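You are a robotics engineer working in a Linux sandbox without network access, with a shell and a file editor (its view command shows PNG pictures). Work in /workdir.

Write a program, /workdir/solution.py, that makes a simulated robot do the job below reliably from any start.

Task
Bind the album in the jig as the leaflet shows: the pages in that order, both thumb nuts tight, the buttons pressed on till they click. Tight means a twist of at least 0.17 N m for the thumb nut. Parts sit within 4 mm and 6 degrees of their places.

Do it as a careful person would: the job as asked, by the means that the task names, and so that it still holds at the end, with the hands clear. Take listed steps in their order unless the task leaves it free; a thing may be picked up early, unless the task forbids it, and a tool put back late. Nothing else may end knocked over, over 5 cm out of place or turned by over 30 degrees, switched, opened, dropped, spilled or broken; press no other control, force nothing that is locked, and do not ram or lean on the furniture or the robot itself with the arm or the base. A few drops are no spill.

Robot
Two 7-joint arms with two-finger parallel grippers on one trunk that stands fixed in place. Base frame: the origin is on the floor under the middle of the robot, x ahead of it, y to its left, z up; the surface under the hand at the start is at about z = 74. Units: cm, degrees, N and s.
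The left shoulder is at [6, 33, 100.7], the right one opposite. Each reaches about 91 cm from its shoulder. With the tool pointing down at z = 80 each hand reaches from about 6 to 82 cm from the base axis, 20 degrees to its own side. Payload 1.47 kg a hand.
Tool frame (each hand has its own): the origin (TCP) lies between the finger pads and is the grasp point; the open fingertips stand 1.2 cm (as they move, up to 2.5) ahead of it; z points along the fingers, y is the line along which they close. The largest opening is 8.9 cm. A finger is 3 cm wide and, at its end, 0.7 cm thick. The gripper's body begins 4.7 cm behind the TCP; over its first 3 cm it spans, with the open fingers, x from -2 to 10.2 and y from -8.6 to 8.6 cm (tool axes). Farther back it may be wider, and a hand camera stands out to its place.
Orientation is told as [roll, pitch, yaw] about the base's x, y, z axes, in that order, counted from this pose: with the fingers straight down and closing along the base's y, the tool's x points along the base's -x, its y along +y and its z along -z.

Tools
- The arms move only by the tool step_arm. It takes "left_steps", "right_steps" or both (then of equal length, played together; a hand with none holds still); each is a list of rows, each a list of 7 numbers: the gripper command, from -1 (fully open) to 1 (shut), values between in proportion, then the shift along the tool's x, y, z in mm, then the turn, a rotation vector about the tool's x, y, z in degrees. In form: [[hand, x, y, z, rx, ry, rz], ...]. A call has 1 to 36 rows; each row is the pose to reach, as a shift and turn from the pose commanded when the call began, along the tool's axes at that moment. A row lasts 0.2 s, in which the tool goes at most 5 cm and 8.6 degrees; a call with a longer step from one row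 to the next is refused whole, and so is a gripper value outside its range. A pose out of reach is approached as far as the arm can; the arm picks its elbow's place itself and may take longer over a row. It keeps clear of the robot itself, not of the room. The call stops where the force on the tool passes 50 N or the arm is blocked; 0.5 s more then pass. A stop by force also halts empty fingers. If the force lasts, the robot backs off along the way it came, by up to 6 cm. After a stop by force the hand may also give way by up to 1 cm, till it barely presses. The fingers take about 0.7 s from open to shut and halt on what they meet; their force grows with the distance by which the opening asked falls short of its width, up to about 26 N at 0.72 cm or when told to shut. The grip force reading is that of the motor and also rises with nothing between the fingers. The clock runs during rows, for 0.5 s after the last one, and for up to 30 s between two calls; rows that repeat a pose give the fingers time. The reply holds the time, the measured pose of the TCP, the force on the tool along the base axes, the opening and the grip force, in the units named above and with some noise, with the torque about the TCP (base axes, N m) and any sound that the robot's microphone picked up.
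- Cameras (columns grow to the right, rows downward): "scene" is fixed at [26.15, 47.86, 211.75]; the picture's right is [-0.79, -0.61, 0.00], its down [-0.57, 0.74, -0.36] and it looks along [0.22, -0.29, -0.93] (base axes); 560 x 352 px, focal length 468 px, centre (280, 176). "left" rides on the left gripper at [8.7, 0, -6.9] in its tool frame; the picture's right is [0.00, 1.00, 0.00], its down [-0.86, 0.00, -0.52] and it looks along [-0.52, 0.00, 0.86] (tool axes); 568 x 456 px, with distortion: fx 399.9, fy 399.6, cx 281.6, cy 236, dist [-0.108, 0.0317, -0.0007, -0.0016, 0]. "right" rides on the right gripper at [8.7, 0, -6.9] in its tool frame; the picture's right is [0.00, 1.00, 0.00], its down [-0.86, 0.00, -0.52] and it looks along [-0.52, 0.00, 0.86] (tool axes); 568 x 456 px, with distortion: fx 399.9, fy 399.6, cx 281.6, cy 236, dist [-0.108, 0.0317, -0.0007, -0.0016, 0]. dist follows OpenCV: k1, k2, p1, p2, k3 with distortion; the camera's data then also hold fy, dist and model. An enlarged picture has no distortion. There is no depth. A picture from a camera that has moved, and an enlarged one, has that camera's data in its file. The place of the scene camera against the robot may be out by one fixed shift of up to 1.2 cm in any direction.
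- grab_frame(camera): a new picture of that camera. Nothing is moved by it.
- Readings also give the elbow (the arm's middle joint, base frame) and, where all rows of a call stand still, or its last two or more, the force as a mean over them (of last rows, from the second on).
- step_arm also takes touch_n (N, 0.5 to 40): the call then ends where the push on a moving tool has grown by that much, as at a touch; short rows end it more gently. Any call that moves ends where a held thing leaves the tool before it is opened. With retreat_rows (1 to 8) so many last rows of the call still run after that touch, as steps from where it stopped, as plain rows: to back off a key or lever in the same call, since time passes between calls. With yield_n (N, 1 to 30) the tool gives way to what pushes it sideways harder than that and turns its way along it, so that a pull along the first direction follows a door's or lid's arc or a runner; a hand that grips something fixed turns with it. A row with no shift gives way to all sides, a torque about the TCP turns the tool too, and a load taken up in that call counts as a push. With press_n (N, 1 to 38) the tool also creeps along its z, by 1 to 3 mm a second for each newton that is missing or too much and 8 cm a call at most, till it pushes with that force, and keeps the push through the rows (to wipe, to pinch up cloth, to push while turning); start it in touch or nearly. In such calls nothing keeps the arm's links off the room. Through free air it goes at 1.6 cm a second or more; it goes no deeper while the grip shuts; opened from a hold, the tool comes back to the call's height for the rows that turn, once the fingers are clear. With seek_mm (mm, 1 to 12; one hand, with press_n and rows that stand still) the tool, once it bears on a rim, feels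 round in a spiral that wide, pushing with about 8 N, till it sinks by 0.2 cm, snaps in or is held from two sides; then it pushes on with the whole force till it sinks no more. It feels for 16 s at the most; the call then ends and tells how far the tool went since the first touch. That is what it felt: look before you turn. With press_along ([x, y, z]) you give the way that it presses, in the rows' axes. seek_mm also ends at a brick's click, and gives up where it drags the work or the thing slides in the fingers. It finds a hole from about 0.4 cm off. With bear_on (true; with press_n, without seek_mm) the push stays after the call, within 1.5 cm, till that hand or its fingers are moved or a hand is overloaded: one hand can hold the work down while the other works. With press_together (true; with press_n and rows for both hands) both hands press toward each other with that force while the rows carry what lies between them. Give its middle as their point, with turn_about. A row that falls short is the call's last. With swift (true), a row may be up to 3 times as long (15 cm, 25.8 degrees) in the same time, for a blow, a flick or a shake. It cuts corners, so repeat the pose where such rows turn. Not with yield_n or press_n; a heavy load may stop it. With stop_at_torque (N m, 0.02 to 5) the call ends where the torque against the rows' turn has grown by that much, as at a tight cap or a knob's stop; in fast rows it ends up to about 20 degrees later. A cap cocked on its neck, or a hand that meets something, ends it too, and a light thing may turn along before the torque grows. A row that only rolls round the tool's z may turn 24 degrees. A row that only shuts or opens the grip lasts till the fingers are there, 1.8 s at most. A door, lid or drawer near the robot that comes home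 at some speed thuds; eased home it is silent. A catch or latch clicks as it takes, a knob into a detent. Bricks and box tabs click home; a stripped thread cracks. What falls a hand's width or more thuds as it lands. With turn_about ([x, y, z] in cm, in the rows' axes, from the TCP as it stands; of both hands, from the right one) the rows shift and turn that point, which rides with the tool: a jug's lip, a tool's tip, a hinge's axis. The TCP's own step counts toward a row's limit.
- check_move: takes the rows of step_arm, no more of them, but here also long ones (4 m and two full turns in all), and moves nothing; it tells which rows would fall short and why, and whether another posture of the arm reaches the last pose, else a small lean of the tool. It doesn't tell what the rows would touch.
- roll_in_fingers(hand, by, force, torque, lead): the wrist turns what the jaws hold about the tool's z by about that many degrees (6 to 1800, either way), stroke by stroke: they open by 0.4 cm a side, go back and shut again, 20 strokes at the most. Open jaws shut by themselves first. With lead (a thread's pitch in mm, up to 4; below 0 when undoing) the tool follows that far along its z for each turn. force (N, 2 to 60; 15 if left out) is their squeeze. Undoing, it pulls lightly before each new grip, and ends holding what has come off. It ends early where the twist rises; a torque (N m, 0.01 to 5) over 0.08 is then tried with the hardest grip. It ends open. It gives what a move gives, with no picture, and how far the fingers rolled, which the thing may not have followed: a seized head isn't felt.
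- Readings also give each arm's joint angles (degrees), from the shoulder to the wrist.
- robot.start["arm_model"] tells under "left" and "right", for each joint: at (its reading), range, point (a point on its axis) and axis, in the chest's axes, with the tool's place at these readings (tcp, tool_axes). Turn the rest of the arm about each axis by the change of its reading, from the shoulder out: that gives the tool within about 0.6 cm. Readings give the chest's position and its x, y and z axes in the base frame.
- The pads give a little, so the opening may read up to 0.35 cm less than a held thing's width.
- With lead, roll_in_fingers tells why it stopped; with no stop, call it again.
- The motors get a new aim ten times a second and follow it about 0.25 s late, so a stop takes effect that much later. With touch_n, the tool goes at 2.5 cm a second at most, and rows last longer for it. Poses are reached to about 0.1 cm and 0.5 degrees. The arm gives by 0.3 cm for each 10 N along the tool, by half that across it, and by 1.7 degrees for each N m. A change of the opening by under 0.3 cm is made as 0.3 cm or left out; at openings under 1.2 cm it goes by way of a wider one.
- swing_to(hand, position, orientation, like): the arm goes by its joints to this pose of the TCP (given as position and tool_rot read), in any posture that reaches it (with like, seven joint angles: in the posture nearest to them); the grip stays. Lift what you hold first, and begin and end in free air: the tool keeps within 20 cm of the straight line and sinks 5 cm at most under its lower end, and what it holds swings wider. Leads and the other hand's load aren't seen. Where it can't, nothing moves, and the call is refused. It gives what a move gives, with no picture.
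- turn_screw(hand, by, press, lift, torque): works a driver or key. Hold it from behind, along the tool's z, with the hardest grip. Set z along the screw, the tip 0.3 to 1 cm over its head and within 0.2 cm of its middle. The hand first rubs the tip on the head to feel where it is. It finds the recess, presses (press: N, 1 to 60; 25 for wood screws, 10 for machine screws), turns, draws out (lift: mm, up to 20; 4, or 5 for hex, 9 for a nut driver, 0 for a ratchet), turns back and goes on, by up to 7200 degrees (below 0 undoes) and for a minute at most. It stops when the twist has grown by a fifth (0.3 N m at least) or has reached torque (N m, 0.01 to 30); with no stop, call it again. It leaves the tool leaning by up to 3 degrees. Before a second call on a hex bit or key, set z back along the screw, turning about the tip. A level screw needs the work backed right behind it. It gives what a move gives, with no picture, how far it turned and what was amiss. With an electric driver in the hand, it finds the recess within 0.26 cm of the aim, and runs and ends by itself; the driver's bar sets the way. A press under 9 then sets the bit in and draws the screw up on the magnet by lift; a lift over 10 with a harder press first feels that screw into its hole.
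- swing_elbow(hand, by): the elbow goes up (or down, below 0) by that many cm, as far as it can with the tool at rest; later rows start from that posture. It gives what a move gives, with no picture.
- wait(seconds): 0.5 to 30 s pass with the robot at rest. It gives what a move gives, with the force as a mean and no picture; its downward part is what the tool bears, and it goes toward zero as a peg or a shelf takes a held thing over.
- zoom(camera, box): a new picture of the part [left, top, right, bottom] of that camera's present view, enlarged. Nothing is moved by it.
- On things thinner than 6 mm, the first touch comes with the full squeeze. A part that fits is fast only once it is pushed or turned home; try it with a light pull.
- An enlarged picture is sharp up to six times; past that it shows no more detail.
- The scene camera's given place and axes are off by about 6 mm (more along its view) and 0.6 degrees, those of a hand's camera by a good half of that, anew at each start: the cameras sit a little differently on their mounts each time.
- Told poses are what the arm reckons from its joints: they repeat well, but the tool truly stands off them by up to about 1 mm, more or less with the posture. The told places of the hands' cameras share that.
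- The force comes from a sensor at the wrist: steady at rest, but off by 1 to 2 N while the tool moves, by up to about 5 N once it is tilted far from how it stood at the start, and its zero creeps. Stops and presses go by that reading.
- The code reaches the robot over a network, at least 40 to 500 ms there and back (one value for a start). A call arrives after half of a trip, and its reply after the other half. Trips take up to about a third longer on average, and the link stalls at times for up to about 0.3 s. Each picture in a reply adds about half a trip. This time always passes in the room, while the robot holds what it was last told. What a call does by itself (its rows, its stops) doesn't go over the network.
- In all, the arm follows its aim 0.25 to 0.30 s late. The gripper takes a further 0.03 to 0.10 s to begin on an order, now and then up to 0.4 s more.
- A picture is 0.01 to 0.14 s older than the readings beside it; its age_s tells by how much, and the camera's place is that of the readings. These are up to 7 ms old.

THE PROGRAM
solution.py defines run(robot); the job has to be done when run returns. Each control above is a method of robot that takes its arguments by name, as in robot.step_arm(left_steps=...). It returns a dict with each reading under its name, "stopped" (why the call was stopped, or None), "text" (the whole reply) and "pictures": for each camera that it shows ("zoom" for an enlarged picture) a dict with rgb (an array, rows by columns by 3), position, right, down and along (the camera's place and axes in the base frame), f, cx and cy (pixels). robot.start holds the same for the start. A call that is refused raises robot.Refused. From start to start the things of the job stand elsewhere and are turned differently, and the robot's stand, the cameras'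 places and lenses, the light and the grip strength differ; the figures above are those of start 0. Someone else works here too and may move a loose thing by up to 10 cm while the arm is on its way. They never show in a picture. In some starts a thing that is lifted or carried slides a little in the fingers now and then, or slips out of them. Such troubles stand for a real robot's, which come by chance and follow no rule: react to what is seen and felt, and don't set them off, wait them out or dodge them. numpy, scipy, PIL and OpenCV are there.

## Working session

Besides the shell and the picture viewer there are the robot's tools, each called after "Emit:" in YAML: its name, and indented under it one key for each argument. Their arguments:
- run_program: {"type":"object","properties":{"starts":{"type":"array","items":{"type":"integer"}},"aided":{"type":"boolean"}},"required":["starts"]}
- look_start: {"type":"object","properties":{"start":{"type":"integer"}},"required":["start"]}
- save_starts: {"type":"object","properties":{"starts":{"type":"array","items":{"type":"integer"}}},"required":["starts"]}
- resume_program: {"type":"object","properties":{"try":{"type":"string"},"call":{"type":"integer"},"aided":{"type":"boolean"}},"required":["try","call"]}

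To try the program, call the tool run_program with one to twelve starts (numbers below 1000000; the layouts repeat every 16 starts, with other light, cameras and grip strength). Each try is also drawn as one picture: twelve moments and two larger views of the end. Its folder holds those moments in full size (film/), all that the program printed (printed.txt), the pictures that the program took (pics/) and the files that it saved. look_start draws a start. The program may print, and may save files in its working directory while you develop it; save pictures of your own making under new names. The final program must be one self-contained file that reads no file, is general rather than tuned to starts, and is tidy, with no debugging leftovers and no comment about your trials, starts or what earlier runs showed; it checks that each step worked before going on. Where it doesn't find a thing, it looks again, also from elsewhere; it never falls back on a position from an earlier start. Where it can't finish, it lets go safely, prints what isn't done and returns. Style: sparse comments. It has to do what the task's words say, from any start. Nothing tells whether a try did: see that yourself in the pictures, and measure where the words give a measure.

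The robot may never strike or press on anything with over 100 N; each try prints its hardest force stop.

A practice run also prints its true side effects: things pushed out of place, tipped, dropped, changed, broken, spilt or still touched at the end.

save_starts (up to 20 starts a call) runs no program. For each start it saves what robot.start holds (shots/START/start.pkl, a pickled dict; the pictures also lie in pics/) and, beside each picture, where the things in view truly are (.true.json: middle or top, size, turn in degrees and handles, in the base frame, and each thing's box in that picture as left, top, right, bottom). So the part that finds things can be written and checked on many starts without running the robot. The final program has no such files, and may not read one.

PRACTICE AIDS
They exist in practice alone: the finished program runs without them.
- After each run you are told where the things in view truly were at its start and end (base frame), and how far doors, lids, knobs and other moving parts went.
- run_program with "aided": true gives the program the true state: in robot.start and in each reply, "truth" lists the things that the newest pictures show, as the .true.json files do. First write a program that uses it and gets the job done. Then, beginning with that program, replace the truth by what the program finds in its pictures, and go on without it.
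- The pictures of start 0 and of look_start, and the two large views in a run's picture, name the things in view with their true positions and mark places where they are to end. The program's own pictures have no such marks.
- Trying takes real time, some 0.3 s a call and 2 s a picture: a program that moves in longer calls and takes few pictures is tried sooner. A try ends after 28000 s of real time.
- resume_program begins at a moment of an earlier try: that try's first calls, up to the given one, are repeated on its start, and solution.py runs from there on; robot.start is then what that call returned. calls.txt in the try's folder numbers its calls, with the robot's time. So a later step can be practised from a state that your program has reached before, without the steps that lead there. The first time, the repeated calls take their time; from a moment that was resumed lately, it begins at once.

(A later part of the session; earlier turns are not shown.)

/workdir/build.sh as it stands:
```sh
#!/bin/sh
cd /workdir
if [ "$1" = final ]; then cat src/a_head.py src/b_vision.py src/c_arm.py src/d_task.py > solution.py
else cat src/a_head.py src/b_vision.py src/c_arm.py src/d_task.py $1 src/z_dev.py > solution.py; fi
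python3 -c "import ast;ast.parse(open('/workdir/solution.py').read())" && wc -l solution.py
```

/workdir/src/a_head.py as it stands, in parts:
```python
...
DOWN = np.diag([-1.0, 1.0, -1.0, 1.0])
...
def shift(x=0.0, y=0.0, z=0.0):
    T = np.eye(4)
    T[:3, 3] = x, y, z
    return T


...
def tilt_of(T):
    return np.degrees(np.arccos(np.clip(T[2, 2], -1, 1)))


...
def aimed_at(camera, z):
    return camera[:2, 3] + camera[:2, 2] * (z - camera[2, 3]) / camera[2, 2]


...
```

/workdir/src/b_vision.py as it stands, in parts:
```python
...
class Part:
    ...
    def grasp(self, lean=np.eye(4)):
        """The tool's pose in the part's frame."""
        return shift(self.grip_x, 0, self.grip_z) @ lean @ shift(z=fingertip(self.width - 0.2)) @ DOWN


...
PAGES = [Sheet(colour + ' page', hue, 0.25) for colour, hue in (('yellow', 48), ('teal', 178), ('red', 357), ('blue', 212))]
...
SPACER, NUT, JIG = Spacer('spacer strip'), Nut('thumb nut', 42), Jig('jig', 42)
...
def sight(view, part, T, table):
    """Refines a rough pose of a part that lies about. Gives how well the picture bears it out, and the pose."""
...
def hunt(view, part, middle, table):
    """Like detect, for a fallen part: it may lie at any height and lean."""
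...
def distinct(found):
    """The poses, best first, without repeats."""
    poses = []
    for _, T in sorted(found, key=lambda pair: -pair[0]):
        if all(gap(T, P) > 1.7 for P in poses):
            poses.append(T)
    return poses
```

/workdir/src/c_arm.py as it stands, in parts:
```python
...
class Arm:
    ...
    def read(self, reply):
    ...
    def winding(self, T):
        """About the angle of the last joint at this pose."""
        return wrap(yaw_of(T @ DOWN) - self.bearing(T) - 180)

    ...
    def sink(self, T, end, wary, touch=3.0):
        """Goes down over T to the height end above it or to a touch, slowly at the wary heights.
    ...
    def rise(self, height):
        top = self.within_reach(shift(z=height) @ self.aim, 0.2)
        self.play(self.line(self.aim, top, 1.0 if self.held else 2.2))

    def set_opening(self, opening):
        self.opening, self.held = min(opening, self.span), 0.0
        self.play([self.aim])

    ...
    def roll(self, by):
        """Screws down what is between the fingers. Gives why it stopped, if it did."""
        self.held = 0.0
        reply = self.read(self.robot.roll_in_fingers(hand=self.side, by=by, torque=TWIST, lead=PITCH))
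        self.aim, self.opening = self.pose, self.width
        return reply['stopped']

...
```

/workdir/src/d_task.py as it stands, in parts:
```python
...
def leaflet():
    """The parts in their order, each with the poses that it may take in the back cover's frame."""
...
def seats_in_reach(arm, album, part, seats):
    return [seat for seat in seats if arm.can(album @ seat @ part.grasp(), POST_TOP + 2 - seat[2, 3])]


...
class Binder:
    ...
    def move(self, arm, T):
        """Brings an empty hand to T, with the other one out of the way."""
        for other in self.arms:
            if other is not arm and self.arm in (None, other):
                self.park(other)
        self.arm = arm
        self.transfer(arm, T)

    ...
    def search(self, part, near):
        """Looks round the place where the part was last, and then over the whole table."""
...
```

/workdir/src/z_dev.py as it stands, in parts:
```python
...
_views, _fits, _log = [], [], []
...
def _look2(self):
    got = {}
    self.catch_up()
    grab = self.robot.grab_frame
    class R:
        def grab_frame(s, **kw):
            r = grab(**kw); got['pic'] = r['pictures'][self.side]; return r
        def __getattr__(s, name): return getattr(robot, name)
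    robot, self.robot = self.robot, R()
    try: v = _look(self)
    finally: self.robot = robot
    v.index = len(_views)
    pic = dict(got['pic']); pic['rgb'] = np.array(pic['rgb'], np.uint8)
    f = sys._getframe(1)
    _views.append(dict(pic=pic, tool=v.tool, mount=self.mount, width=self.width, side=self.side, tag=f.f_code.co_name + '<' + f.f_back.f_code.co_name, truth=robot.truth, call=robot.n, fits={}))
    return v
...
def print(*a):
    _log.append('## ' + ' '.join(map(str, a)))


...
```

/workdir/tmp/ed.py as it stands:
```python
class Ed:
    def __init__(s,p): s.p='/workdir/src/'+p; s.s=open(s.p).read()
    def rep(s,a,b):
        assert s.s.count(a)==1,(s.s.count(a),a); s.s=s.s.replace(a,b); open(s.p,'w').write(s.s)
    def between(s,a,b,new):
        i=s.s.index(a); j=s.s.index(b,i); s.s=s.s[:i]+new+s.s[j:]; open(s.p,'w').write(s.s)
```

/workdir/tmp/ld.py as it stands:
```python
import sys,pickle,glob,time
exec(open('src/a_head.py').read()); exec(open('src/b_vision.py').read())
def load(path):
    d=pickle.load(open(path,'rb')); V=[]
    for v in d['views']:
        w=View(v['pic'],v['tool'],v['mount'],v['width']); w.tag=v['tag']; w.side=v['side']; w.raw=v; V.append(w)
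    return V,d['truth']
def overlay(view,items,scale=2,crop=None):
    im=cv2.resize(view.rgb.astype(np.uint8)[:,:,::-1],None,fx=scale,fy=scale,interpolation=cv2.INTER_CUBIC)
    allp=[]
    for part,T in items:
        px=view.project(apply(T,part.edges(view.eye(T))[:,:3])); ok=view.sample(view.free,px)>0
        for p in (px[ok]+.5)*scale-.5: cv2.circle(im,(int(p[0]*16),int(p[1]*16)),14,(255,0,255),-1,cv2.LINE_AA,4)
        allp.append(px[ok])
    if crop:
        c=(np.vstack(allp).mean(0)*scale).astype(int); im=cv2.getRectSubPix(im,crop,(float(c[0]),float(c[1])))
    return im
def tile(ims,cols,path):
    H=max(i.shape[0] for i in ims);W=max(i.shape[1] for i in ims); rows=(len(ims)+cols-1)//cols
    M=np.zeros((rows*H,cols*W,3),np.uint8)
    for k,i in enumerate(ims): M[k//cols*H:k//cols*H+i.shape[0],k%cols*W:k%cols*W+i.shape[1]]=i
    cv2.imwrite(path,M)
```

```bash
cd /workdir && cat > tmp/stress.py <<'E'


_drop = dict(armed=None, left=0, rng=None, mode=0)
_carry0, _hover0, _install0, _run0 = Binder.carry, Arm.hover, Binder.install, run


def _carry1(b, T):
    if _drop['left'] and not _drop['armed']:
        _drop['left'] -= 1
        _drop['armed'] = 'carry' if _drop['rng'].random() < 0.8 else 'wait'
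    return _carry0(b, T)


def _hover1(a, T, h):
    if _drop['armed'] == 'wait': _drop['armed'] = 'hover'
    return _hover0(a, T, h)


def _retighten(b):
    for seats in [s for p, s in leaflet() if p is NUT]:
        arm = b.arm
        ok = seats_in_reach(arm, b.anchor, NUT, seats)
        if not ok: continue
        tool = b.album @ min(ok, key=lambda s: abs(arm.winding(b.anchor @ s @ DOWN))) @ NUT.grasp()
        arm.opening = 3.6
        b.move(arm, shift(z=4) @ tool)
        h = arm.sink(tool, 0.0, [0.0])
        r = arm.roll(90)
        _log.append('## RETIGHTEN h=%.2f %s' % (h, ' | '.join(l for l in arm.reply['text'].split('\n') if not l.startswith(('left', 'right', 'chest')))))
        arm.set_opening(3.6); arm.rise(6)


def _install1(b, part, seats):
    step, rng = len(b.fitted), _drop['rng']
    p = STRESS(step, _drop['mode'])
    _drop['left'] = int(p) + (rng.random() < p % 1); _drop['armed'] = None
    _install0(b, part, seats)
    if step == 12 and RETIGHTEN: _retighten(b)


Binder.carry, Arm.hover, Binder.install = _carry1, _hover1, _install1


class _Dropper:
    def __init__(s, r): s._r = r
    def __getattr__(s, n): return getattr(s._r, n)
    def step_arm(s, **kw):
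        key = [k for k in kw if 'steps' in k][0]; rows = kw[key]
        if _drop['armed'] in ('carry', 'hover') and len(rows) >= 4:
            _log.append('## DROP in ' + _drop['armed']); _drop['armed'] = None
            k = int(_drop['rng'].integers(1, len(rows))); grip = rows[0][0]
            rows = [list(r) for r in rows[:k + 3]]
            for r in rows[k:]: r[0] = max(-1, grip - 0.4)
            s._r.step_arm(**{key: rows})
            r = dict(s._r.step_arm(**{key: [[grip, 0, 0, 0, 0, 0, 0]]})); r['stopped'] = 'dropped'
            return r
        return s._r.step_arm(**kw)


def run(robot):
    seed = int(abs(np.array(robot.start['pictures']['left']['rgb'], float)).sum()) % 100003
    _drop['rng'] = np.random.default_rng(seed); _drop['mode'] = seed % 2
    _log.append('## MODE %d' % _drop['mode'])
    _run0(_Dropper(robot))


RETIGHTEN = True
def STRESS(step, mode):
    if mode == 0: return 0.8 if step in (0, 2, 4, 6, 8, 10) else 0.35 if step < 11 else 0.5
    return 0.3 if step in (8, 10) else 0.0 if step < 11 else 1.0
E
python3 - <<'E'
exec(open('/workdir/tmp/ed.py').read()); d=Ed('z_dev.py')
d.rep("self.robot = robot\n    v.index","self.robot = robot\n    v.index")
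E
cat > tmp/t23.py <<'E'
exec(open('tmp/ld.py').read())
for run,T,idx in (('019_start32',None,(26,29,35,41)),('019_start42',None,(21,23,26,36))):
    V,_=load(f'runs/{run}/data.pkl'); T=None
    for i in range(idx[0]-3,idx[-1]+1):
        f=V[i].raw['fits'].get('yellow page')
        if i in idx:
            t=time.time(); q,S=sight(V[i],PAGES[0],T,73.95); print(run,i,round(q,2),S[:3,3].round(2),round(tilt_of(S),1),round(time.time()-t,2))
        if f: T=f['T']
        elif T is None and V[i].tag.startswith('overlook'):
            h=hunt(V[i],PAGES[0],aimed_at(V[i].camera,74),73.95); T=distinct(h)[0] if h else None
E
python3 tmp/t23.py; python3 tmp/t21.py orange,green,pink; python3 tmp/t21.py thumb; ./build.sh tmp/stress.py
```

```text
019_start32 26 0.94 [65.49  8.69 75.58] 6.9 0.52
019_start32 29 0.93 [65.51  8.64 75.69] 6.8 0.5
019_start32 35 0.94 [65.81  8.16 75.67] 7.0 0.51
019_start32 41 0.93 [65.79  8.17 75.67] 6.9 0.53
019_start42 21 0.01 [ 50.08 -28.15  74.55] 0.0 0.21
019_start42 23 0.02 [ 50.14 -28.06  74.55] 0.0 0.2
019_start42 26 0.92 [50.98 -8.43 75.79] 6.1 0.46
019_start42 36 0.92 [51.03 -8.39 75.84] 6.0 0.47
018_start19 87 0 [(T,0.91,[0.34,-0.32,0.72],0),(T,0.9,[-0.03,-0.13,0.13],0),(T,0.91,[0.34,-0.32,0.72],0)]
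018_start20 93 0 [(T,0.89,[0.35,0.31,0.69],0),(T,0.89,[0.35,0.31,0.69],0),(T,0.89,[0.35,0.31,0.69],0)]
018_start31 102 0 [(T,0.91,[0.11,0.28,0.7],0),(T,0.91,[0.11,0.28,0.7],0),(T,0.91,[0.11,0.28,0.7],0)]
147 0 [0.051 0.071 0.167] [0.8  0.82 0.88 0.91]
019_start46 64 0 [(T,0.9,[-0.09,0.06,0.07],0),(T,0.91,[-0.32,-0.06,-0.23],18),(T,0.9,[-0.09,0.06,0.07],0)]
285 0 [0.051 0.077 0.14 ] [0.84 0.88 0.9  0.94]
1384 solution.py
```

Emit:
run_program:
  starts: [48,49,50,51,52,53,54,56,57,58,60,61]
  aided: true

```text
start 48: the program ran to its end; ended at 775 s after 441 calls; force stops 0; side effects: none; picture: runs/022_start48/film.png
truly, at the start (base frame, cm): binding jig middle [63.3, 12.7, 74.7], turned -4.0 degrees; brown back cover middle [66.0, 47.2, 77.8], turned -90.0 degrees; spacer strip middle [54.4, 32.8, 75.5], turned 0.0 degrees; yellow album page middle [55.4, -17.8, 75.1], turned -90.0 degrees; spacer strip middle [60.2, 32.8, 75.5], turned 0.0 degrees; teal album page middle [55.4, 47.2, 75.1], turned -90.0 degrees; spacer strip middle [66.0, 32.8, 75.5], turned 0.0 degrees; red album page middle [76.6, 47.2, 75.1], turned -90.0 degrees; spacer strip middle [71.8, 32.8, 75.5], turned 0.0 degrees; blue album page middle [76.6, -17.8, 75.1], turned -90.0 degrees; spacer strip middle [77.6, 32.8, 75.5], turned 0.0 degrees; purple front cover middle [66.0, -17.8, 75.1], turned -90.0 degrees; thumb nut middle [55.3, -6.9, 75.2], turned -176.0 degrees; thumb nut middle [73.5, -7.2, 75.2], turned 88.0 degrees; pink snap button middle [72.0, -3.5, 75.6], turned 90.0 degrees; green snap button middle [67.0, -3.5, 75.6], turned 90.0 degrees
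truly, at the end (base frame, cm): binding jig middle [63.3, 12.7, 74.7], turned -4.0 degrees; brown back cover middle [63.4, 12.7, 78.0], turned -4.0 degrees; yellow album page middle [63.4, 12.7, 76.3], turned -4.0 degrees; teal album page middle [63.4, 12.7, 77.2], turned -4.0 degrees; red album page middle [63.5, 12.8, 78.2], turned -4.0 degrees; blue album page middle [63.5, 12.8, 79.1], turned -4.0 degrees; purple front cover middle [63.4, 12.7, 80.1], turned -4.0 degrees; thumb nut middle [55.4, -6.9, 75.2], turned -176.0 degrees; thumb nut middle [42.3, 12.8, 74.6], turned 44.0 degrees; pink snap button middle [72.0, -3.5, 75.6], turned 90.0 degrees; green snap button middle [67.0, -3.5, 75.6], turned 90.0 degrees; orange snap button middle [77.0, -3.5, 75.6], turned 90.0 degrees; yellow t-shirt middle [62.3, -39.0, 77.2], its own corners (two of the hem, then the upper outer ends) [[54.4, -39.5, 74.1], [61.6, -38.7, 74.1], [67.3, -48.9, 74.1], [56.8, -31.4, 74.1]], the middle of its top edge [70.7, -41.3, 74.5], 21% lying open; spacer tray middle [66.0, 41.0, 74.6], turned -90.0 degrees; album tray middle [66.1, -13.0, 74.6], turned -90.0 degrees; orange napkin middle [64.4, 70.0, 76.6], its own corners [[62.0, 76.9, 75.8], [49.6, 65.6, 74.0], [74.3, 65.0, 79.3], [73.2, 72.8, 74.0]], 29% lying open
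calls 441 real 1642 s | sim 775.4 8blue:take@208 8blue:fit_part@217 10purple:fit_part@274 11thumb:fit_part@319 11thumb:play@334 11thumb:take@350 11thumb:fit_part@362 11thumb:fit_part@373 11thumb:fit_part@384 11thumb:fit_part@395 11thumb:take@408 11thumb:fit_part@423 11thumb:fit_part@434 11thumb:install@434 ## Stopped: the thumb nut could not be fitted. Not fitted: thumb nut, thumb nut, orange button, green button, pink button.

start 49: the program ran to its end; ended at 744 s after 401 calls; force stops 0; side effects: none; picture: runs/022_start49/film.png
truly, at the start (base frame, cm): binding jig middle [58.6, 0.8, 74.7], turned -5.0 degrees; brown back cover middle [66.0, 37.2, 77.8], turned -90.0 degrees; spacer strip middle [54.4, 22.8, 75.5], turned 0.0 degrees; yellow album page middle [54.3, -28.7, 75.1], turned -87.0 degrees; spacer strip middle [60.2, 22.8, 75.5], turned 0.0 degrees; teal album page middle [55.4, 37.2, 75.1], turned -90.0 degrees; spacer strip middle [66.0, 22.8, 75.5], turned 0.0 degrees; red album page middle [76.6, 37.2, 75.1], turned -90.0 degrees; spacer strip middle [71.8, 22.8, 75.5], turned 0.0 degrees; blue album page middle [75.5, -27.7, 75.1], turned -87.0 degrees; spacer strip middle [77.6, 22.8, 75.5], turned 0.0 degrees; purple front cover middle [64.9, -28.2, 75.1], turned -87.0 degrees; thumb nut middle [56.3, -17.5, 75.2], turned -176.0 degrees; thumb nut middle [61.3, -16.8, 75.2], turned 47.0 degrees; pink snap button middle [70.2, -13.6, 75.6], turned 93.0 degrees; green snap button middle [65.2, -13.9, 75.6], turned 93.0 degrees
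truly, at the end (base frame, cm): binding jig middle [58.6, 0.8, 74.7], turned -5.0 degrees; brown back cover middle [58.7, 0.8, 78.0], turned -5.0 degrees; spacer strip middle [52.8, 1.2, 78.3], turned -5.0 degrees; yellow album page middle [58.7, 0.8, 76.3], turned -5.0 degrees; spacer strip middle [52.8, 1.3, 79.3], turned -5.0 degrees; teal album page middle [58.7, 0.8, 77.2], turned -5.0 degrees; spacer strip middle [52.8, 1.2, 76.5], turned -4.0 degrees; red album page middle [58.7, 0.8, 78.2], turned -5.0 degrees; spacer strip middle [52.8, 1.3, 77.4], turned -5.0 degrees; blue album page middle [58.7, 0.8, 79.1], turned -4.0 degrees; spacer strip middle [52.8, 1.3, 75.5], turned -5.0 degrees; purple front cover middle [58.7, 0.9, 80.1], turned -4.0 degrees; thumb nut middle [56.6, -17.8, 75.2], turned -176.0 degrees; thumb nut middle [56.3, -14.7, 75.2], turned -49.0 degrees; pink snap button middle [70.2, -13.6, 75.6], turned 93.0 degrees; green snap button middle [65.2, -13.9, 75.6], turned 93.0 degrees
calls 401 real 1596 s | sim 744.1 8blue:play@221 11thumb:play@278 11thumb:approach@285 11thumb:take@296 11thumb:approach@305 11thumb:take@323 11thumb:take@343 11thumb:take@358 11thumb:approach@368 11thumb:take@387 11thumb:approach@398 11thumb:install@398 ## Stopped: the thumb nut could not be fitted. Not fitted: thumb nut, thumb nut, orange button, green button, pink button.

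start 50: the program ran to its end; ended at 860 s after 430 calls; force stops 0; side effects: none; picture: runs/022_start50/film.png
truly, at the start (base frame, cm): binding jig middle [57.2, -0.8, 74.7], turned -87.0 degrees; brown back cover middle [66.0, 32.2, 77.8], turned -90.0 degrees; spacer strip middle [54.4, 17.8, 75.5], turned 0.0 degrees; yellow album page middle [54.4, -34.1, 75.1], turned -92.0 degrees; spacer strip middle [60.2, 17.8, 75.5], turned 0.0 degrees; teal album page middle [55.4, 32.2, 75.1], turned -90.0 degrees; spacer strip middle [66.0, 17.8, 75.5], turned 0.0 degrees; red album page middle [76.6, 32.2, 75.1], turned -90.0 degrees; spacer strip middle [71.8, 17.8, 75.5], turned 0.0 degrees; blue album page middle [75.6, -34.8, 75.1], turned -92.0 degrees; spacer strip middle [77.6, 17.8, 75.5], turned 0.0 degrees; purple front cover middle [65.0, -34.4, 75.1], turned -92.0 degrees; thumb nut middle [54.2, -14.2, 74.6], turned -144.0 degrees; thumb nut middle [71.6, -13.8, 74.6], turned 178.0 degrees; pink snap button middle [71.5, -20.3, 75.6], turned 88.0 degrees; green snap button middle [66.5, -20.2, 75.6], turned 88.0 degrees
truly, at the end (base frame, cm): binding jig middle [57.2, -0.8, 74.7], turned -87.0 degrees; brown back cover middle [57.3, -0.9, 78.0], turned -87.0 degrees; spacer strip middle [57.1, 5.0, 78.3], turned 93.0 degrees; yellow album page middle [57.4, -0.8, 76.3], turned -87.0 degrees; spacer strip middle [53.4, 9.6, 74.3], turned 92.0 degrees; teal album page middle [57.4, -0.9, 77.2], turned -87.0 degrees; spacer strip middle [57.0, 5.0, 77.4], turned 93.0 degrees; red album page middle [57.3, -0.9, 78.2], turned -87.0 degrees; spacer strip middle [57.0, 5.1, 76.5], turned 93.0 degrees; blue album page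 middle [57.3, -0.9, 79.1], turned -87.0 degrees; spacer strip middle [57.0, 5.1, 75.5], turned 93.0 degrees; purple front cover middle [65.0, -34.4, 75.1], turned -92.0 degrees; thumb nut middle [54.2, -14.2, 74.6], turned -144.0 degrees; yellow t-shirt middle [62.3, -54.0, 77.2], its own corners (two of the hem, then the upper outer ends) [[54.4, -54.5, 74.1], [61.6, -53.7, 74.1], [67.3, -63.9, 74.1], [56.8, -46.4, 74.1]], the middle of its top edge [70.7, -56.3, 74.5], 21% lying open; album tray middle [65.2, -29.6, 74.6], turned -92.0 degrees; orange napkin middle [64.4, 55.0, 76.6], its own corners [[62.0, 61.9, 75.8], [49.6, 50.6, 74.0], [74.3, 50.0, 79.3], [73.3, 57.8, 74.0]], 29% lying open
calls 430 real 1816 s | sim 860.1 0brown:play@62 0brown:play@75 2yellow:play@138 4teal:play@194 6red:play@249 6red:take@260 8blue:play@320 9spacer:play@354 9spacer:take@362 9spacer:take@370 9spacer:take@378 9spacer:take@386 9spacer:take@394 9spacer:take@402 9spacer:take@410 9spacer:take@418 9spacer:take@426 9spacer:install@426 ## Stopped: the spacer strip could not be fitted. Not fitted: spacer strip, purple front cover, thumb nut, thumb nut, orange button, green button, pink button.

start 51: the program ran to its end; ended at 1107 s after 507 calls; force stops 0; side effects: none; picture: runs/022_start51/film.png
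truly, at the start (base frame, cm): binding jig middle [65.1, 8.3, 74.7], turned 84.0 degrees; brown back cover middle [61.0, 42.2, 77.8], turned -90.0 degrees; spacer strip middle [49.4, 27.8, 75.5], turned 0.0 degrees; yellow album page middle [50.4, -22.8, 75.1], turned -90.0 degrees; spacer strip middle [55.2, 27.8, 75.5], turned 0.0 degrees; teal album page middle [50.4, 42.2, 75.1], turned -90.0 degrees; spacer strip middle [61.0, 27.8, 75.5], turned 0.0 degrees; red album page middle [71.6, 42.2, 75.1], turned -90.0 degrees; spacer strip middle [66.8, 27.8, 75.5], turned 0.0 degrees; blue album page middle [71.6, -22.8, 75.1], turned -90.0 degrees; spacer strip middle [72.6, 27.8, 75.5], turned 0.0 degrees; purple front cover middle [61.0, -22.8, 75.1], turned -90.0 degrees; thumb nut middle [52.2, -6.1, 75.2], turned -139.0 degrees; thumb nut middle [57.3, -8.9, 75.2], turned 28.0 degrees; pink snap button middle [67.0, -8.5, 75.6], turned 90.0 degrees; green snap button middle [62.0, -8.5, 75.6], turned 90.0 degrees
truly, at the end (base frame, cm): 
calls 507 real 2325 s | sim 1107.3 4teal:play@140 4teal:play@150 8blue:fit_part@238 10purple:fit_part@292 11thumb:approach@322 11thumb:play@340 11thumb:fit_part@360 12thumb:play@392 12thumb:fit_part@409 12thumb:take@421 12thumb:fit_part@433 12thumb:fit_part@444 12thumb:fit_part@455 12thumb:fit_part@466 12thumb:fit_part@477 12thumb:fit_part@488 12thumb:fit_part@499 12thumb:install@499 ## Stopped: the thumb nut could not be fitted. Not fitted: thumb nut, orange button, green button, pink button.

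start 52: the program ran to its end; ended at 1036 s after 424 calls; force stops 0; side effects: none; picture: runs/022_start52/film.png
truly, at the start (base frame, cm): binding jig middle [59.0, 8.5, 74.7], turned -90.0 degrees; brown back cover middle [61.0, 42.2, 77.8], turned -90.0 degrees; spacer strip middle [49.4, 27.8, 75.5], turned 0.0 degrees; yellow album page middle [50.4, -22.8, 75.1], turned -90.0 degrees; spacer strip middle [55.2, 27.8, 75.5], turned 0.0 degrees; teal album page middle [50.4, 42.2, 75.1], turned -90.0 degrees; spacer strip middle [61.0, 27.8, 75.5], turned 0.0 degrees; red album page middle [71.6, 42.2, 75.1], turned -90.0 degrees; spacer strip middle [66.8, 27.8, 75.5], turned 0.0 degrees; blue album page middle [71.6, -22.8, 75.1], turned -90.0 degrees; spacer strip middle [72.6, 27.8, 75.5], turned 0.0 degrees; purple front cover middle [61.0, -22.8, 75.1], turned -90.0 degrees; thumb nut middle [52.1, -9.4, 75.2], turned 135.0 degrees; thumb nut middle [57.6, -4.0, 74.9], turned -180.0 degrees; pink snap button middle [67.0, -8.5, 75.6], turned 90.0 degrees; green snap button middle [62.0, -8.5, 75.6], turned 90.0 degrees
truly, at the end (base frame, cm): binding jig middle [59.0, 8.5, 74.7], turned -90.0 degrees; brown back cover middle [59.0, 8.5, 78.0], turned -89.0 degrees; spacer strip middle [59.0, 14.3, 79.3], turned 91.0 degrees; yellow album page middle [59.0, 8.4, 76.4], turned -89.0 degrees; spacer strip middle [58.9, 14.4, 78.4], turned 91.0 degrees; teal album page middle [59.0, 8.4, 77.3], turned -89.0 degrees; spacer strip middle [59.0, 14.3, 77.4], turned 90.0 degrees; red album page middle [58.9, 8.4, 78.2], turned -89.0 degrees; spacer strip middle [58.9, 14.4, 76.5], turned 90.0 degrees; blue album page middle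 [59.0, 8.5, 79.2], turned -89.0 degrees; spacer strip middle [58.9, 14.4, 75.5], turned 91.0 degrees; purple front cover middle [59.0, 8.5, 80.2], turned -90.0 degrees; thumb nut middle [57.2, 19.0, 74.6], turned -154.0 degrees; thumb nut middle [55.9, 14.3, 80.7], turned -4.0 degrees; pink snap button middle [67.0, -8.5, 75.6], turned 90.0 degrees; green snap button middle [62.0, -8.5, 75.6], turned 90.0 degrees
calls 424 real 2248 s | sim 1036.0 8blue:play@202 11thumb:fit_part@282 11thumb:play@297 12thumb:approach@325 12thumb:play@347 12thumb:take@359 12thumb:take@367 12thumb:take@378 12thumb:take@387 12thumb:approach@393 12thumb:take@403 12thumb:take@412 12thumb:take@421 12thumb:install@421 ## Stopped: the thumb nut could not be fitted. Not fitted: thumb nut, orange button, green button, pink button.

start 53: the program ran to its end; ended at 1749 s after 633 calls; force stops 0; side effects: none; picture: runs/022_start53/film.png
truly, at the start (base frame, cm): binding jig middle [59.0, 3.5, 74.7], turned -90.0 degrees; brown back cover middle [61.0, 37.2, 77.8], turned -90.0 degrees; spacer strip middle [49.4, 22.8, 75.5], turned 0.0 degrees; yellow album page middle [48.2, -28.1, 75.1], turned -93.0 degrees; spacer strip middle [55.2, 22.8, 75.5], turned 0.0 degrees; teal album page middle [50.4, 37.2, 75.1], turned -90.0 degrees; spacer strip middle [61.0, 22.8, 75.5], turned 0.0 degrees; red album page middle [71.6, 37.2, 75.1], turned -90.0 degrees; spacer strip middle [66.8, 22.8, 75.5], turned 0.0 degrees; blue album page middle [69.4, -29.3, 75.1], turned -93.0 degrees; spacer strip middle [72.6, 22.8, 75.5], turned 0.0 degrees; purple front cover middle [58.8, -28.7, 75.1], turned -93.0 degrees; thumb nut middle [65.1, -10.4, 74.9], turned 148.0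 degrees; thumb nut middle [55.9, -9.8, 74.9], turned -81.0 degrees; pink snap button middle [65.6, -14.8, 75.6], turned 87.0 degrees; green snap button middle [60.6, -14.5, 75.6], turned 87.0 degrees
truly, at the end (base frame, cm): binding jig middle [59.0, 3.5, 74.7], turned -90.0 degrees; brown back cover middle [58.9, 3.6, 78.0], turned -90.0 degrees; spacer strip middle [59.0, 9.6, 79.3], turned -91.0 degrees; yellow album page middle [58.9, 3.6, 76.3], turned -90.0 degrees; teal album page middle [58.8, 3.6, 77.3], turned -90.0 degrees; red album page middle [58.9, 3.6, 78.2], turned -90.0 degrees; blue album page middle [58.9, 3.6, 79.2], turned -91.0 degrees; purple front cover middle [58.9, 3.6, 80.2], turned -90.0 degrees; thumb nut middle [55.9, 9.5, 80.7], turned -40.0 degrees; thumb nut middle [61.9, 9.5, 80.7], turned 129.0 degrees; pink snap button middle [65.6, -14.8, 75.6], turned 87.0 degrees; green snap button middle [60.6, -14.6, 75.6], turned 86.0 degrees; orange snap button middle [37.9, 3.5, 74.4], turned 180.0 degrees; yellow t-shirt middle [57.3, -49.0, 77.2], its own corners (two of the hem, then the upper outer ends) [[49.4, -49.5, 74.1], [56.6, -48.7, 74.1], [62.3, -58.9, 74.1], [51.8, -41.4, 74.1]], the middle of its top edge [65.7, -51.3, 74.5], 21% lying open; spacer tray middle [61.0, 31.0, 74.6], turned -90.0 degrees; album tray middle [59.1, -23.9, 74.6], turned -93.0 degrees
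calls 633 real 4642 s | sim 1748.8 0brown:play@54 2yellow:play@107 3spacer:play@141 4teal:play@171 6red:play@223 10purple:play@340 11thumb:take@380 11thumb:take@388 11thumb:pass_tips@413 12thumb:fit_part@450 12thumb:play@452 13orange:press_on@503 13orange:press_on@520 13orange:press_on@537 13orange:press_on@554 13orange:arrive@555 13orange:press_on@572 13orange:arrive@573 13orange:press_on@590 13orange:press_on@608 13orange:press_on@625 13orange:install@625 ## Stopped: the orange button could not be fitted. Not fitted: orange button, green button, pink button.

start 54: the program ran to its end; ended at 1205 s after 475 calls; force stops 0; side effects: none; picture: runs/022_start54/film.png
truly, at the start (base frame, cm): binding jig middle [64.6, 9.0, 74.7], turned 167.0 degrees; brown back cover middle [61.0, 42.2, 77.8], turned -90.0 degrees; spacer strip middle [49.4, 27.8, 75.5], turned 0.0 degrees; yellow album page middle [50.4, -22.8, 75.1], turned -90.0 degrees; spacer strip middle [55.2, 27.8, 75.5], turned 0.0 degrees; teal album page middle [50.4, 42.2, 75.1], turned -90.0 degrees; spacer strip middle [61.0, 27.8, 75.5], turned 0.0 degrees; red album page middle [71.6, 42.2, 75.1], turned -90.0 degrees; spacer strip middle [66.8, 27.8, 75.5], turned 0.0 degrees; blue album page middle [71.6, -22.8, 75.1], turned -90.0 degrees; spacer strip middle [72.6, 27.8, 75.5], turned 0.0 degrees; purple front cover middle [61.0, -22.8, 75.1], turned -90.0 degrees; thumb nut middle [55.1, -12.8, 75.2], turned 167.0 degrees; thumb nut middle [50.1, -4.0, 74.9], turned -155.0 degrees; pink snap button middle [67.0, -8.5, 75.6], turned 90.0 degrees; green snap button middle [62.0, -8.5, 75.6], turned 90.0 degrees
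truly, at the end (base frame, cm): binding jig middle [64.6, 9.0, 74.7], turned 167.0 degrees; brown back cover middle [64.7, 9.1, 78.0], turned -13.0 degrees; yellow album page middle [64.7, 9.0, 76.3], turned -13.0 degrees; blue album page middle [64.7, 9.0, 79.2], turned -13.0 degrees; purple front cover middle [64.7, 9.0, 80.2], turned -14.0 degrees; thumb nut middle [58.3, 7.5, 80.7], turned 134.0 degrees; thumb nut middle [59.6, 13.3, 80.7], turned -153.0 degrees; pink snap button middle [69.8, 10.9, 80.5], turned -6.0 degrees; green snap button middle [69.1, 8.0, 80.5], turned 17.0 degrees; orange snap button middle [68.4, 5.1, 80.5], turned 1.0 degrees; yellow t-shirt middle [57.3, -44.0, 77.2], its own corners (two of the hem, then the upper outer ends) [[49.4, -44.5, 74.1], [56.6, -43.7, 74.1], [62.3, -53.9, 74.1], [51.8, -36.4, 74.1]], the middle of its top edge [65.7, -46.3, 74.5], 21% lying open; spacer tray middle [61.0, 36.0, 74.6], turned -90.0 degrees; album tray middle [61.0, -18.0, 74.6], turned -90.0 degrees; orange napkin middle [59.4, 65.0, 76.6], its own corners [[57.0, 71.9, 75.8], [44.6, 60.6, 74.0], [69.3, 60.0, 79.3], [68.2, 67.8, 74.0]], 29% lying open
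calls 475 real 2881 s | sim 1205.1 0brown:play@58 2yellow:fit_part@93 4teal:play@151 6red:play@183 8blue:fit_part@230 8blue:play@232 10purple:fit_part@284 12thumb:approach@334 12thumb:fit_part@352 13orange:fit_part@395 15pink:fit_part@449 15pink:play@451

start 56: the program ran to its end; ended at 485 s after 250 calls; force stops 0; side effects: none; picture: runs/022_start56/film.png
truly, at the start (base frame, cm): binding jig middle [52.3, 7.1, 74.7], turned 150.0 degrees; brown back cover middle [61.0, 42.2, 77.8], turned -90.0 degrees; spacer strip middle [49.4, 27.8, 75.5], turned 0.0 degrees; yellow album page middle [50.4, -22.8, 75.1], turned -90.0 degrees; spacer strip middle [55.2, 27.8, 75.5], turned 0.0 degrees; teal album page middle [50.4, 42.2, 75.1], turned -90.0 degrees; spacer strip middle [61.0, 27.8, 75.5], turned 0.0 degrees; red album page middle [71.6, 42.2, 75.1], turned -90.0 degrees; spacer strip middle [66.8, 27.8, 75.5], turned 0.0 degrees; blue album page middle [71.6, -22.8, 75.1], turned -90.0 degrees; spacer strip middle [72.6, 27.8, 75.5], turned 0.0 degrees; purple front cover middle [61.0, -22.8, 75.1], turned -90.0 degrees; thumb nut middle [49.5, -8.5, 75.2], turned 90.0 degrees; thumb nut middle [53.8, -9.5, 75.2], turned 84.0 degrees; pink snap button middle [67.0, -8.5, 75.6], turned 90.0 degrees; green snap button middle [62.0, -8.5, 75.6], turned 90.0 degrees
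truly, at the end (base frame, cm): binding jig middle [52.3, 7.1, 74.7], turned 150.0 degrees; brown back cover middle [52.4, 7.2, 78.0], turned -30.0 degrees; spacer strip middle [49.4, 27.8, 75.5], turned 0.0 degrees; yellow album page middle [50.4, -22.8, 75.1], turned -90.0 degrees; spacer strip middle [55.2, 27.8, 75.5], turned 0.0 degrees; teal album page middle [50.4, 42.2, 75.1], turned -90.0 degrees; spacer strip middle [61.0, 27.8, 75.5], turned 0.0 degrees; red album page middle [71.6, 42.2, 75.1], turned -90.0 degrees; spacer strip middle [41.0, 9.6, 74.3], turned 149.0 degrees; blue album page middle [71.6, -22.8, 75.1], turned -90.0 degrees; spacer strip middle [72.6, 27.8, 75.5], turned 0.0 degrees; purple front cover middle [61.0, -22.8, 75.1], turned -90.0 degrees; thumb nut middle [49.5, -8.5, 75.2], turned 90.0 degrees; thumb nut middle [53.8, -9.5, 75.2], turned 84.0 degrees; pink snap button middle [67.0, -8.5, 75.6], turned 90.0 degrees; green snap button middle [62.0, -8.5, 75.6], turned 90.0 degrees
calls 250 real 1041 s | sim 485.1 0brown:fit_part@52 0brown:play@68 1spacer:play@105 1spacer:take@116 1spacer:take@132 1spacer:take@149 1spacer:take@165 1spacer:take@181 1spacer:take@197 1spacer:take@213 1spacer:take@229 1spacer:take@246 1spacer:install@246 ## Stopped: the spacer strip could not be fitted. Not fitted: spacer strip, yellow page, spacer strip, teal page, spacer strip, red page, spacer strip, blue page, spacer strip, purple front cover, thumb nut, thumb nut, orange button, green button, pink button.

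start 57: the program ran to its end; ended at 669 s after 334 calls; force stops 0; side effects: none; picture: runs/022_start57/film.png
truly, at the start (base frame, cm): binding jig middle [62.9, 6.3, 74.7], turned 6.0 degrees; brown back cover middle [61.0, 42.2, 77.8], turned -90.0 degrees; spacer strip middle [49.4, 27.8, 75.5], turned 0.0 degrees; yellow album page middle [48.2, -23.6, 75.1], turned -94.0 degrees; spacer strip middle [55.2, 27.8, 75.5], turned 0.0 degrees; teal album page middle [50.4, 42.2, 75.1], turned -90.0 degrees; spacer strip middle [61.0, 27.8, 75.5], turned 0.0 degrees; red album page middle [71.6, 42.2, 75.1], turned -90.0 degrees; spacer strip middle [66.8, 27.8, 75.5], turned 0.0 degrees; blue album page middle [69.4, -24.9, 75.1], turned -94.0 degrees; spacer strip middle [72.6, 27.8, 75.5], turned 0.0 degrees; purple front cover middle [58.8, -24.2, 75.1], turned -94.0 degrees; thumb nut middle [48.2, -9.2, 75.2], turned 86.0 degrees; thumb nut middle [52.1, -13.1, 75.2], turned -112.0 degrees; pink snap button middle [65.7, -10.4, 75.6], turned 86.0 degrees; green snap button middle [60.7, -10.0, 75.6], turned 86.0 degrees
truly, at the end (base frame, cm): binding jig middle [62.9, 6.3, 74.7], turned 6.0 degrees; brown back cover middle [63.0, 6.2, 78.0], turned 6.0 degrees; spacer strip middle [57.2, 5.6, 78.3], turned 6.0 degrees; yellow album page middle [63.0, 6.3, 76.3], turned 6.0 degrees; spacer strip middle [53.8, 8.2, 75.1], turned 6.0 degrees; teal album page middle [63.0, 6.3, 77.2], turned 6.0 degrees; spacer strip middle [57.2, 5.6, 77.4], turned 6.0 degrees; red album page middle [63.0, 6.2, 78.2], turned 5.0 degrees; spacer strip middle [57.2, 5.6, 76.5], turned 6.0 degrees; blue album page middle [63.0, 6.2, 79.1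], turned 6.0 degrees; purple front cover middle [58.8, -24.2, 75.1], turned -94.0 degrees; thumb nut middle [48.2, -9.2, 75.2], turned 86.0 degrees; thumb nut middle [52.1, -13.1, 75.2], turned -112.0 degrees; pink snap button middle [65.7, -10.4, 75.6], turned 86.0 degrees; green snap button middle [60.7, -10.0, 75.6], turned 86.0 degrees; orange snap button middle [70.7, -10.7, 75.6], turned 86.0 degrees
calls 334 real 1485 s | sim 668.5 1spacer:play@76 2yellow:play@93 4teal:play@131 6red:play@161 7spacer:play@191 7spacer:play@209 8blue:play@224 9spacer:play@256 9spacer:take@264 9spacer:take@272 9spacer:take@281 9spacer:take@289 9spacer:take@297 9spacer:take@306 9spacer:take@314 9spacer:take@322 9spacer:take@331 9spacer:install@331 ## Stopped: the spacer strip could not be fitted. Not fitted: spacer strip, purple front cover, thumb nut, thumb nut, orange button, green button, pink button.

start 58: the program ran to its end; ended at 917 s after 423 calls; force stops 0; side effects: none; picture: runs/022_start58/film.png
truly, at the start (base frame, cm): binding jig middle [52.9, 3.3, 74.7], turned 89.0 degrees; brown back cover middle [61.0, 37.2, 77.8], turned -90.0 degrees; spacer strip middle [49.4, 22.8, 75.5], turned 0.0 degrees; yellow album page middle [50.4, -27.8, 75.1], turned -90.0 degrees; spacer strip middle [55.2, 22.8, 75.5], turned 0.0 degrees; teal album page middle [50.4, 37.2, 75.1], turned -90.0 degrees; spacer strip middle [61.0, 22.8, 75.5], turned 0.0 degrees; red album page middle [71.6, 37.2, 75.1], turned -90.0 degrees; spacer strip middle [66.8, 22.8, 75.5], turned 0.0 degrees; blue album page middle [71.6, -27.8, 75.1], turned -90.0 degrees; spacer strip middle [72.6, 22.8, 75.5], turned 0.0 degrees; purple front cover middle [61.0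, -27.8, 75.1], turned -90.0 degrees; thumb nut middle [48.2, -17.7, 75.2], turned -11.0 degrees; thumb nut middle [48.0, -9.1, 74.9], turned -111.0 degrees; pink snap button middle [67.0, -13.5, 75.6], turned 90.0 degrees; green snap button middle [62.0, -13.5, 75.6], turned 90.0 degrees
truly, at the end (base frame, cm): binding jig middle [52.9, 3.3, 74.7], turned 89.0 degrees; brown back cover middle [52.9, 3.4, 78.0], turned 88.0 degrees; spacer strip middle [52.8, -2.5, 79.3], turned -92.0 degrees; yellow album page middle [52.9, 3.3, 76.4], turned 88.0 degrees; spacer strip middle [52.7, -2.5, 78.4], turned 88.0 degrees; teal album page middle [52.9, 3.3, 77.3], turned 88.0 degrees; red album page middle [52.9, 3.4, 78.2], turned 88.0 degrees; spacer strip middle [52.8, -2.6, 76.5], turned 88.0 degrees; blue album page middle [52.9, 3.4, 79.2], turned 88.0 degrees; spacer strip middle [52.7, -2.6, 75.5], turned 89.0 degrees; purple front cover middle [52.9, 3.4, 80.2], turned 88.0 degrees; thumb nut middle [55.7, -2.6, 80.7], turned -40.0 degrees; thumb nut middle [32.1, 3.3, 74.6], turned 57.0 degrees; yellow t-shirt middle [57.3, -49.0, 77.2], its own corners (two of the hem, then the upper outer ends) [[49.4, -49.5, 74.1], [56.6, -48.7, 74.1], [62.3, -58.9, 74.1], [51.8, -41.4, 74.1]], the middle of its top edge [65.7, -51.3, 74.5], 21% lying open; spacer tray middle [61.0, 31.0, 74.6], turned -90.0 degrees; album tray middle [61.0, -23.0, 74.6], turned -90.0 degrees
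calls 423 real 2163 s | sim 917.5 10purple:play@257 11thumb:play@288 12thumb:fit_part@322 12thumb:play@324 12thumb:fit_part@333 12thumb:fit_part@344 12thumb:fit_part@355 12thumb:fit_part@367 12thumb:fit_part@378 12thumb:fit_part@389 12thumb:take@404 12thumb:fit_part@416 12thumb:install@416 ## Stopped: the thumb nut could not be fitted. Not fitted: thumb nut, orange button, green button, pink button.

start 60: the program ran to its end; ended at 1475 s after 540 calls; force stops 0; side effects: none; picture: runs/022_start60/film.png
truly, at the start (base frame, cm): binding jig middle [66.0, 9.5, 74.7], turned -1.0 degrees; brown back cover middle [61.0, 42.2, 77.8], turned -90.0 degrees; spacer strip middle [49.4, 27.8, 75.5], turned 0.0 degrees; yellow album page middle [50.4, -22.8, 75.1], turned -90.0 degrees; spacer strip middle [55.2, 27.8, 75.5], turned 0.0 degrees; teal album page middle [50.4, 42.2, 75.1], turned -90.0 degrees; spacer strip middle [61.0, 27.8, 75.5], turned 0.0 degrees; red album page middle [71.6, 42.2, 75.1], turned -90.0 degrees; spacer strip middle [66.8, 27.8, 75.5], turned 0.0 degrees; blue album page middle [71.6, -22.8, 75.1], turned -90.0 degrees; spacer strip middle [72.6, 27.8, 75.5], turned 0.0 degrees; purple front cover middle [61.0, -22.8, 75.1], turned -90.0 degrees; thumb nut middle [59.3, -12.7, 75.2], turned 30.0 degrees; thumb nut middle [56.7, -4.0, 74.9], turned 172.0 degrees; pink snap button middle [67.0, -8.5, 75.6], turned 90.0 degrees; green snap button middle [62.0, -8.5, 75.6], turned 90.0 degrees
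truly, at the end (base frame, cm): binding jig middle [66.0, 9.5, 74.7], turned -1.0 degrees; brown back cover middle [66.1, 9.4, 78.0], turned -1.0 degrees; yellow album page middle [66.1, 9.5, 76.4], turned -1.0 degrees; teal album page middle [66.1, 9.4, 77.3], turned -1.0 degrees; red album page middle [66.1, 9.5, 78.2], turned -1.0 degrees; blue album page middle [66.1, 9.5, 79.2], turned -1.0 degrees; purple front cover middle [66.1, 9.5, 80.2], turned -1.0 degrees; thumb nut middle [60.2, 6.5, 80.7], turned -12.0 degrees; thumb nut middle [60.2, 12.5, 80.7], turned -163.0 degrees; pink snap button middle [67.8, -8.6, 75.6], turned 89.0 degrees; green snap button middle [71.0, 13.7, 80.5], turned 27.0 degrees; orange snap button middle [70.6, 6.4, 80.5], turned 12.0 degrees; yellow t-shirt middle [57.3, -44.0, 77.2], its own corners (two of the hem, then the upper outer ends) [[49.4, -44.5, 74.1], [56.6, -43.7, 74.1], [62.3, -53.9, 74.1], [51.8, -36.4, 74.1]], the middle of its top edge [65.7, -46.3, 74.5], 21% lying open; spacer tray middle [61.0, 36.0, 74.6], turned -90.0 degrees; album tray middle [61.4, -18.0, 74.6], turned -91.0 degrees; orange napkin middle [59.4, 65.0, 76.6], its own corners [[57.0, 71.9, 75.8], [44.6, 60.6, 74.0], [69.3, 60.0, 79.3], [68.2, 67.8, 74.0]], 29% lying open
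calls 540 real 3189 s | sim 1474.7 0brown:play@58 1spacer:play@74 2yellow:play@102 2yellow:play@125 4teal:play@173 6red:play@230 8blue:fit_part@278 8blue:play@299 10purple:fit_part@350 10purple:play@351 12thumb:fit_part@411 13orange:play@453 13orange:fit_part@464 14green:play@499 14green:approach@505 14green:approach@509 14green:approach@513 14green:approach@517 14green:approach@521 14green:approach@525 14green:approach@529 14green:approach@533 14green:approach@537 14green:install@537 ## Stopped: the green button could not be fitted. Not fitted: green button, pink button.

start 61: the program ran to its end; ended at 1078 s after 441 calls; force stops 0; side effects: none; picture: runs/022_start61/film.png
truly, at the start (base frame, cm): binding jig middle [62.7, 11.9, 74.7], turned -172.0 degrees; brown back cover middle [61.0, 42.2, 77.8], turned -90.0 degrees; spacer strip middle [49.4, 27.8, 75.5], turned 0.0 degrees; yellow album page middle [50.4, -22.8, 75.1], turned -90.0 degrees; spacer strip middle [55.2, 27.8, 75.5], turned 0.0 degrees; teal album page middle [50.4, 42.2, 75.1], turned -90.0 degrees; spacer strip middle [61.0, 27.8, 75.5], turned 0.0 degrees; red album page middle [71.6, 42.2, 75.1], turned -90.0 degrees; spacer strip middle [66.8, 27.8, 75.5], turned 0.0 degrees; blue album page middle [71.6, -22.8, 75.1], turned -90.0 degrees; spacer strip middle [72.6, 27.8, 75.5], turned 0.0 degrees; purple front cover middle [61.0, -22.8, 75.1], turned -90.0 degrees; thumb nut middle [64.2, -4.0, 74.9], turned -68.0 degrees; thumb nut middle [52.4, -3.9, 74.9], turned -140.0 degrees; pink snap button middle [67.0, -8.5, 75.6], turned 90.0 degrees; green snap button middle [62.0, -8.5, 75.6], turned 90.0 degrees
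truly, at the end (base frame, cm): binding jig middle [62.7, 11.9, 74.7], turned -172.0 degrees; brown back cover middle [62.7, 11.9, 78.0], turned 7.0 degrees; spacer strip middle [56.8, 11.1, 79.3], turned 7.0 degrees; yellow album page middle [62.6, 12.0, 76.4], turned 7.0 degrees; teal album page middle [62.6, 11.9, 77.3], turned 7.0 degrees; red album page middle [62.7, 12.0, 78.2], turned 7.0 degrees; blue album page middle [62.7, 11.9, 79.2], turned 7.0 degrees; purple front cover middle [62.7, 12.0, 80.2], turned 7.0 degrees; thumb nut middle [52.1, 10.7, 75.2], turned -160.0 degrees; thumb nut middle [57.2, 8.2, 80.7], turned -90.0 degrees; pink snap button middle [67.0, -8.5, 75.6], turned 90.0 degrees; green snap button middle [62.0, -8.5, 75.6], turned 90.0 degrees; orange snap button middle [72.0, -8.5, 75.6], turned 90.0 degrees; yellow t-shirt middle [57.3, -44.0, 77.2], its own corners (two of the hem, then the upper outer ends) [[49.4, -44.5, 74.1], [56.6, -43.7, 74.1], [62.3, -53.9, 74.1], [51.8, -36.4, 74.1]], the middle of its top edge [65.7, -46.3, 74.5], 21% lying open; spacer tray middle [61.0, 36.0, 74.6], turned -90.0 degrees; album tray middle [61.0, -18.0, 74.6], turned -90.0 degrees
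calls 441 real 2424 s | sim 1077.8 8blue:fit_part@204 8blue:play@221 10purple:approach@265 10purple:approach@273 10purple:fit_part@284 11thumb:fit_part@322 11thumb:play@324 11thumb:fit_part@339 12thumb:approach@368 12thumb:approach@377 12thumb:approach@389 12thumb:approach@400 12thumb:approach@410 12thumb:approach@417 12thumb:approach@426 12thumb:approach@430 12thumb:approach@434 12thumb:approach@438 12thumb:install@438 ## Stopped: the thumb nut could not be fitted. Not fitted: thumb nut, orange button, green button, pink button.
```

```bash
cd /workdir; grep -h RETIGHTEN runs/022*/log.txt | cut -c1-250; cat > tmp/dr.py <<'E'
# dr.py run...: how each dropped small part came to rest
import sys,re,pickle,numpy as np
for run in sys.argv[1:]:
    d=pickle.load(open(f'runs/{run}/data.pkl','rb')); L=open(f'runs/{run}/log.txt').read().split('\n'); n=0; kind=''
    for k,l in enumerate(L):
        m=re.match(r'(\d+) ',l)
        if m: n=int(m.group(1)); last=l
        if l.startswith('## > install'): kind=l[14:].strip(')').split(',')[1]
        if l.startswith('## !! Slipped'):
            p=eval(re.search(r'n=\d+ (\[.*?\])',last).group(1))
            i=next(i for i,v in enumerate(d['views']) if v['call']>n); c=[t for t in d['views'][i]['truth'] if t['name'].startswith(kind)]
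            if kind=='spacer': c=[t for t in c if t['tilt'] or abs(t['centre'][2]-75.5)>.15 and t['centre'][2]<76.2] or c
            t=min(c,key=lambda t:np.hypot(t['centre'][0]-p[0],t['centre'][1]-p[1])) if c else None
            own='DROP' in L[k-1]+L[k-2]+L[k-3]+L[k-4]
            print(run[4:],n,'v%d'%i,kind,'' if own else 'NATURAL','z%.0f'%(p[2]-74),t and (np.round(np.array(t['centre'])-[p[0],p[1],74],1).tolist(),'tilt',t['tilt']))
E
python3 tmp/dr.py $(cd runs; ls -d 022*) | sort -k4,4 | column -c 200
```

```text
## RETIGHTEN h=-0.01 time_s: 1321.2 | fingers rolled: 17.0 | strokes: 2 | stopped: the twist at the wrist rose to the torque asked for
## RETIGHTEN h=0.00 time_s: 1340.0 | fingers rolled: 1.0 | strokes: 2 | stopped: the twist at the wrist rose to the torque asked for
## RETIGHTEN h=-0.02 time_s: 1027.6 | fingers rolled: 10.0 | strokes: 2 | stopped: the twist at the wrist rose to the torque asked for
## RETIGHTEN h=-0.02 time_s: 1046.1 | fingers rolled: 1.0 | strokes: 2 | stopped: the twist at the wrist rose to the torque asked for
## RETIGHTEN h=-0.03 time_s: 1230.8 | fingers rolled: 53.0 | strokes: 2 | stopped: the twist at the wrist rose to the torque asked for
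## RETIGHTEN h=-0.06 time_s: 1252.3 | fingers rolled: 28.0 | strokes: 2 | stopped: the twist at the wrist rose to the torque asked forbash: column: command not found
```

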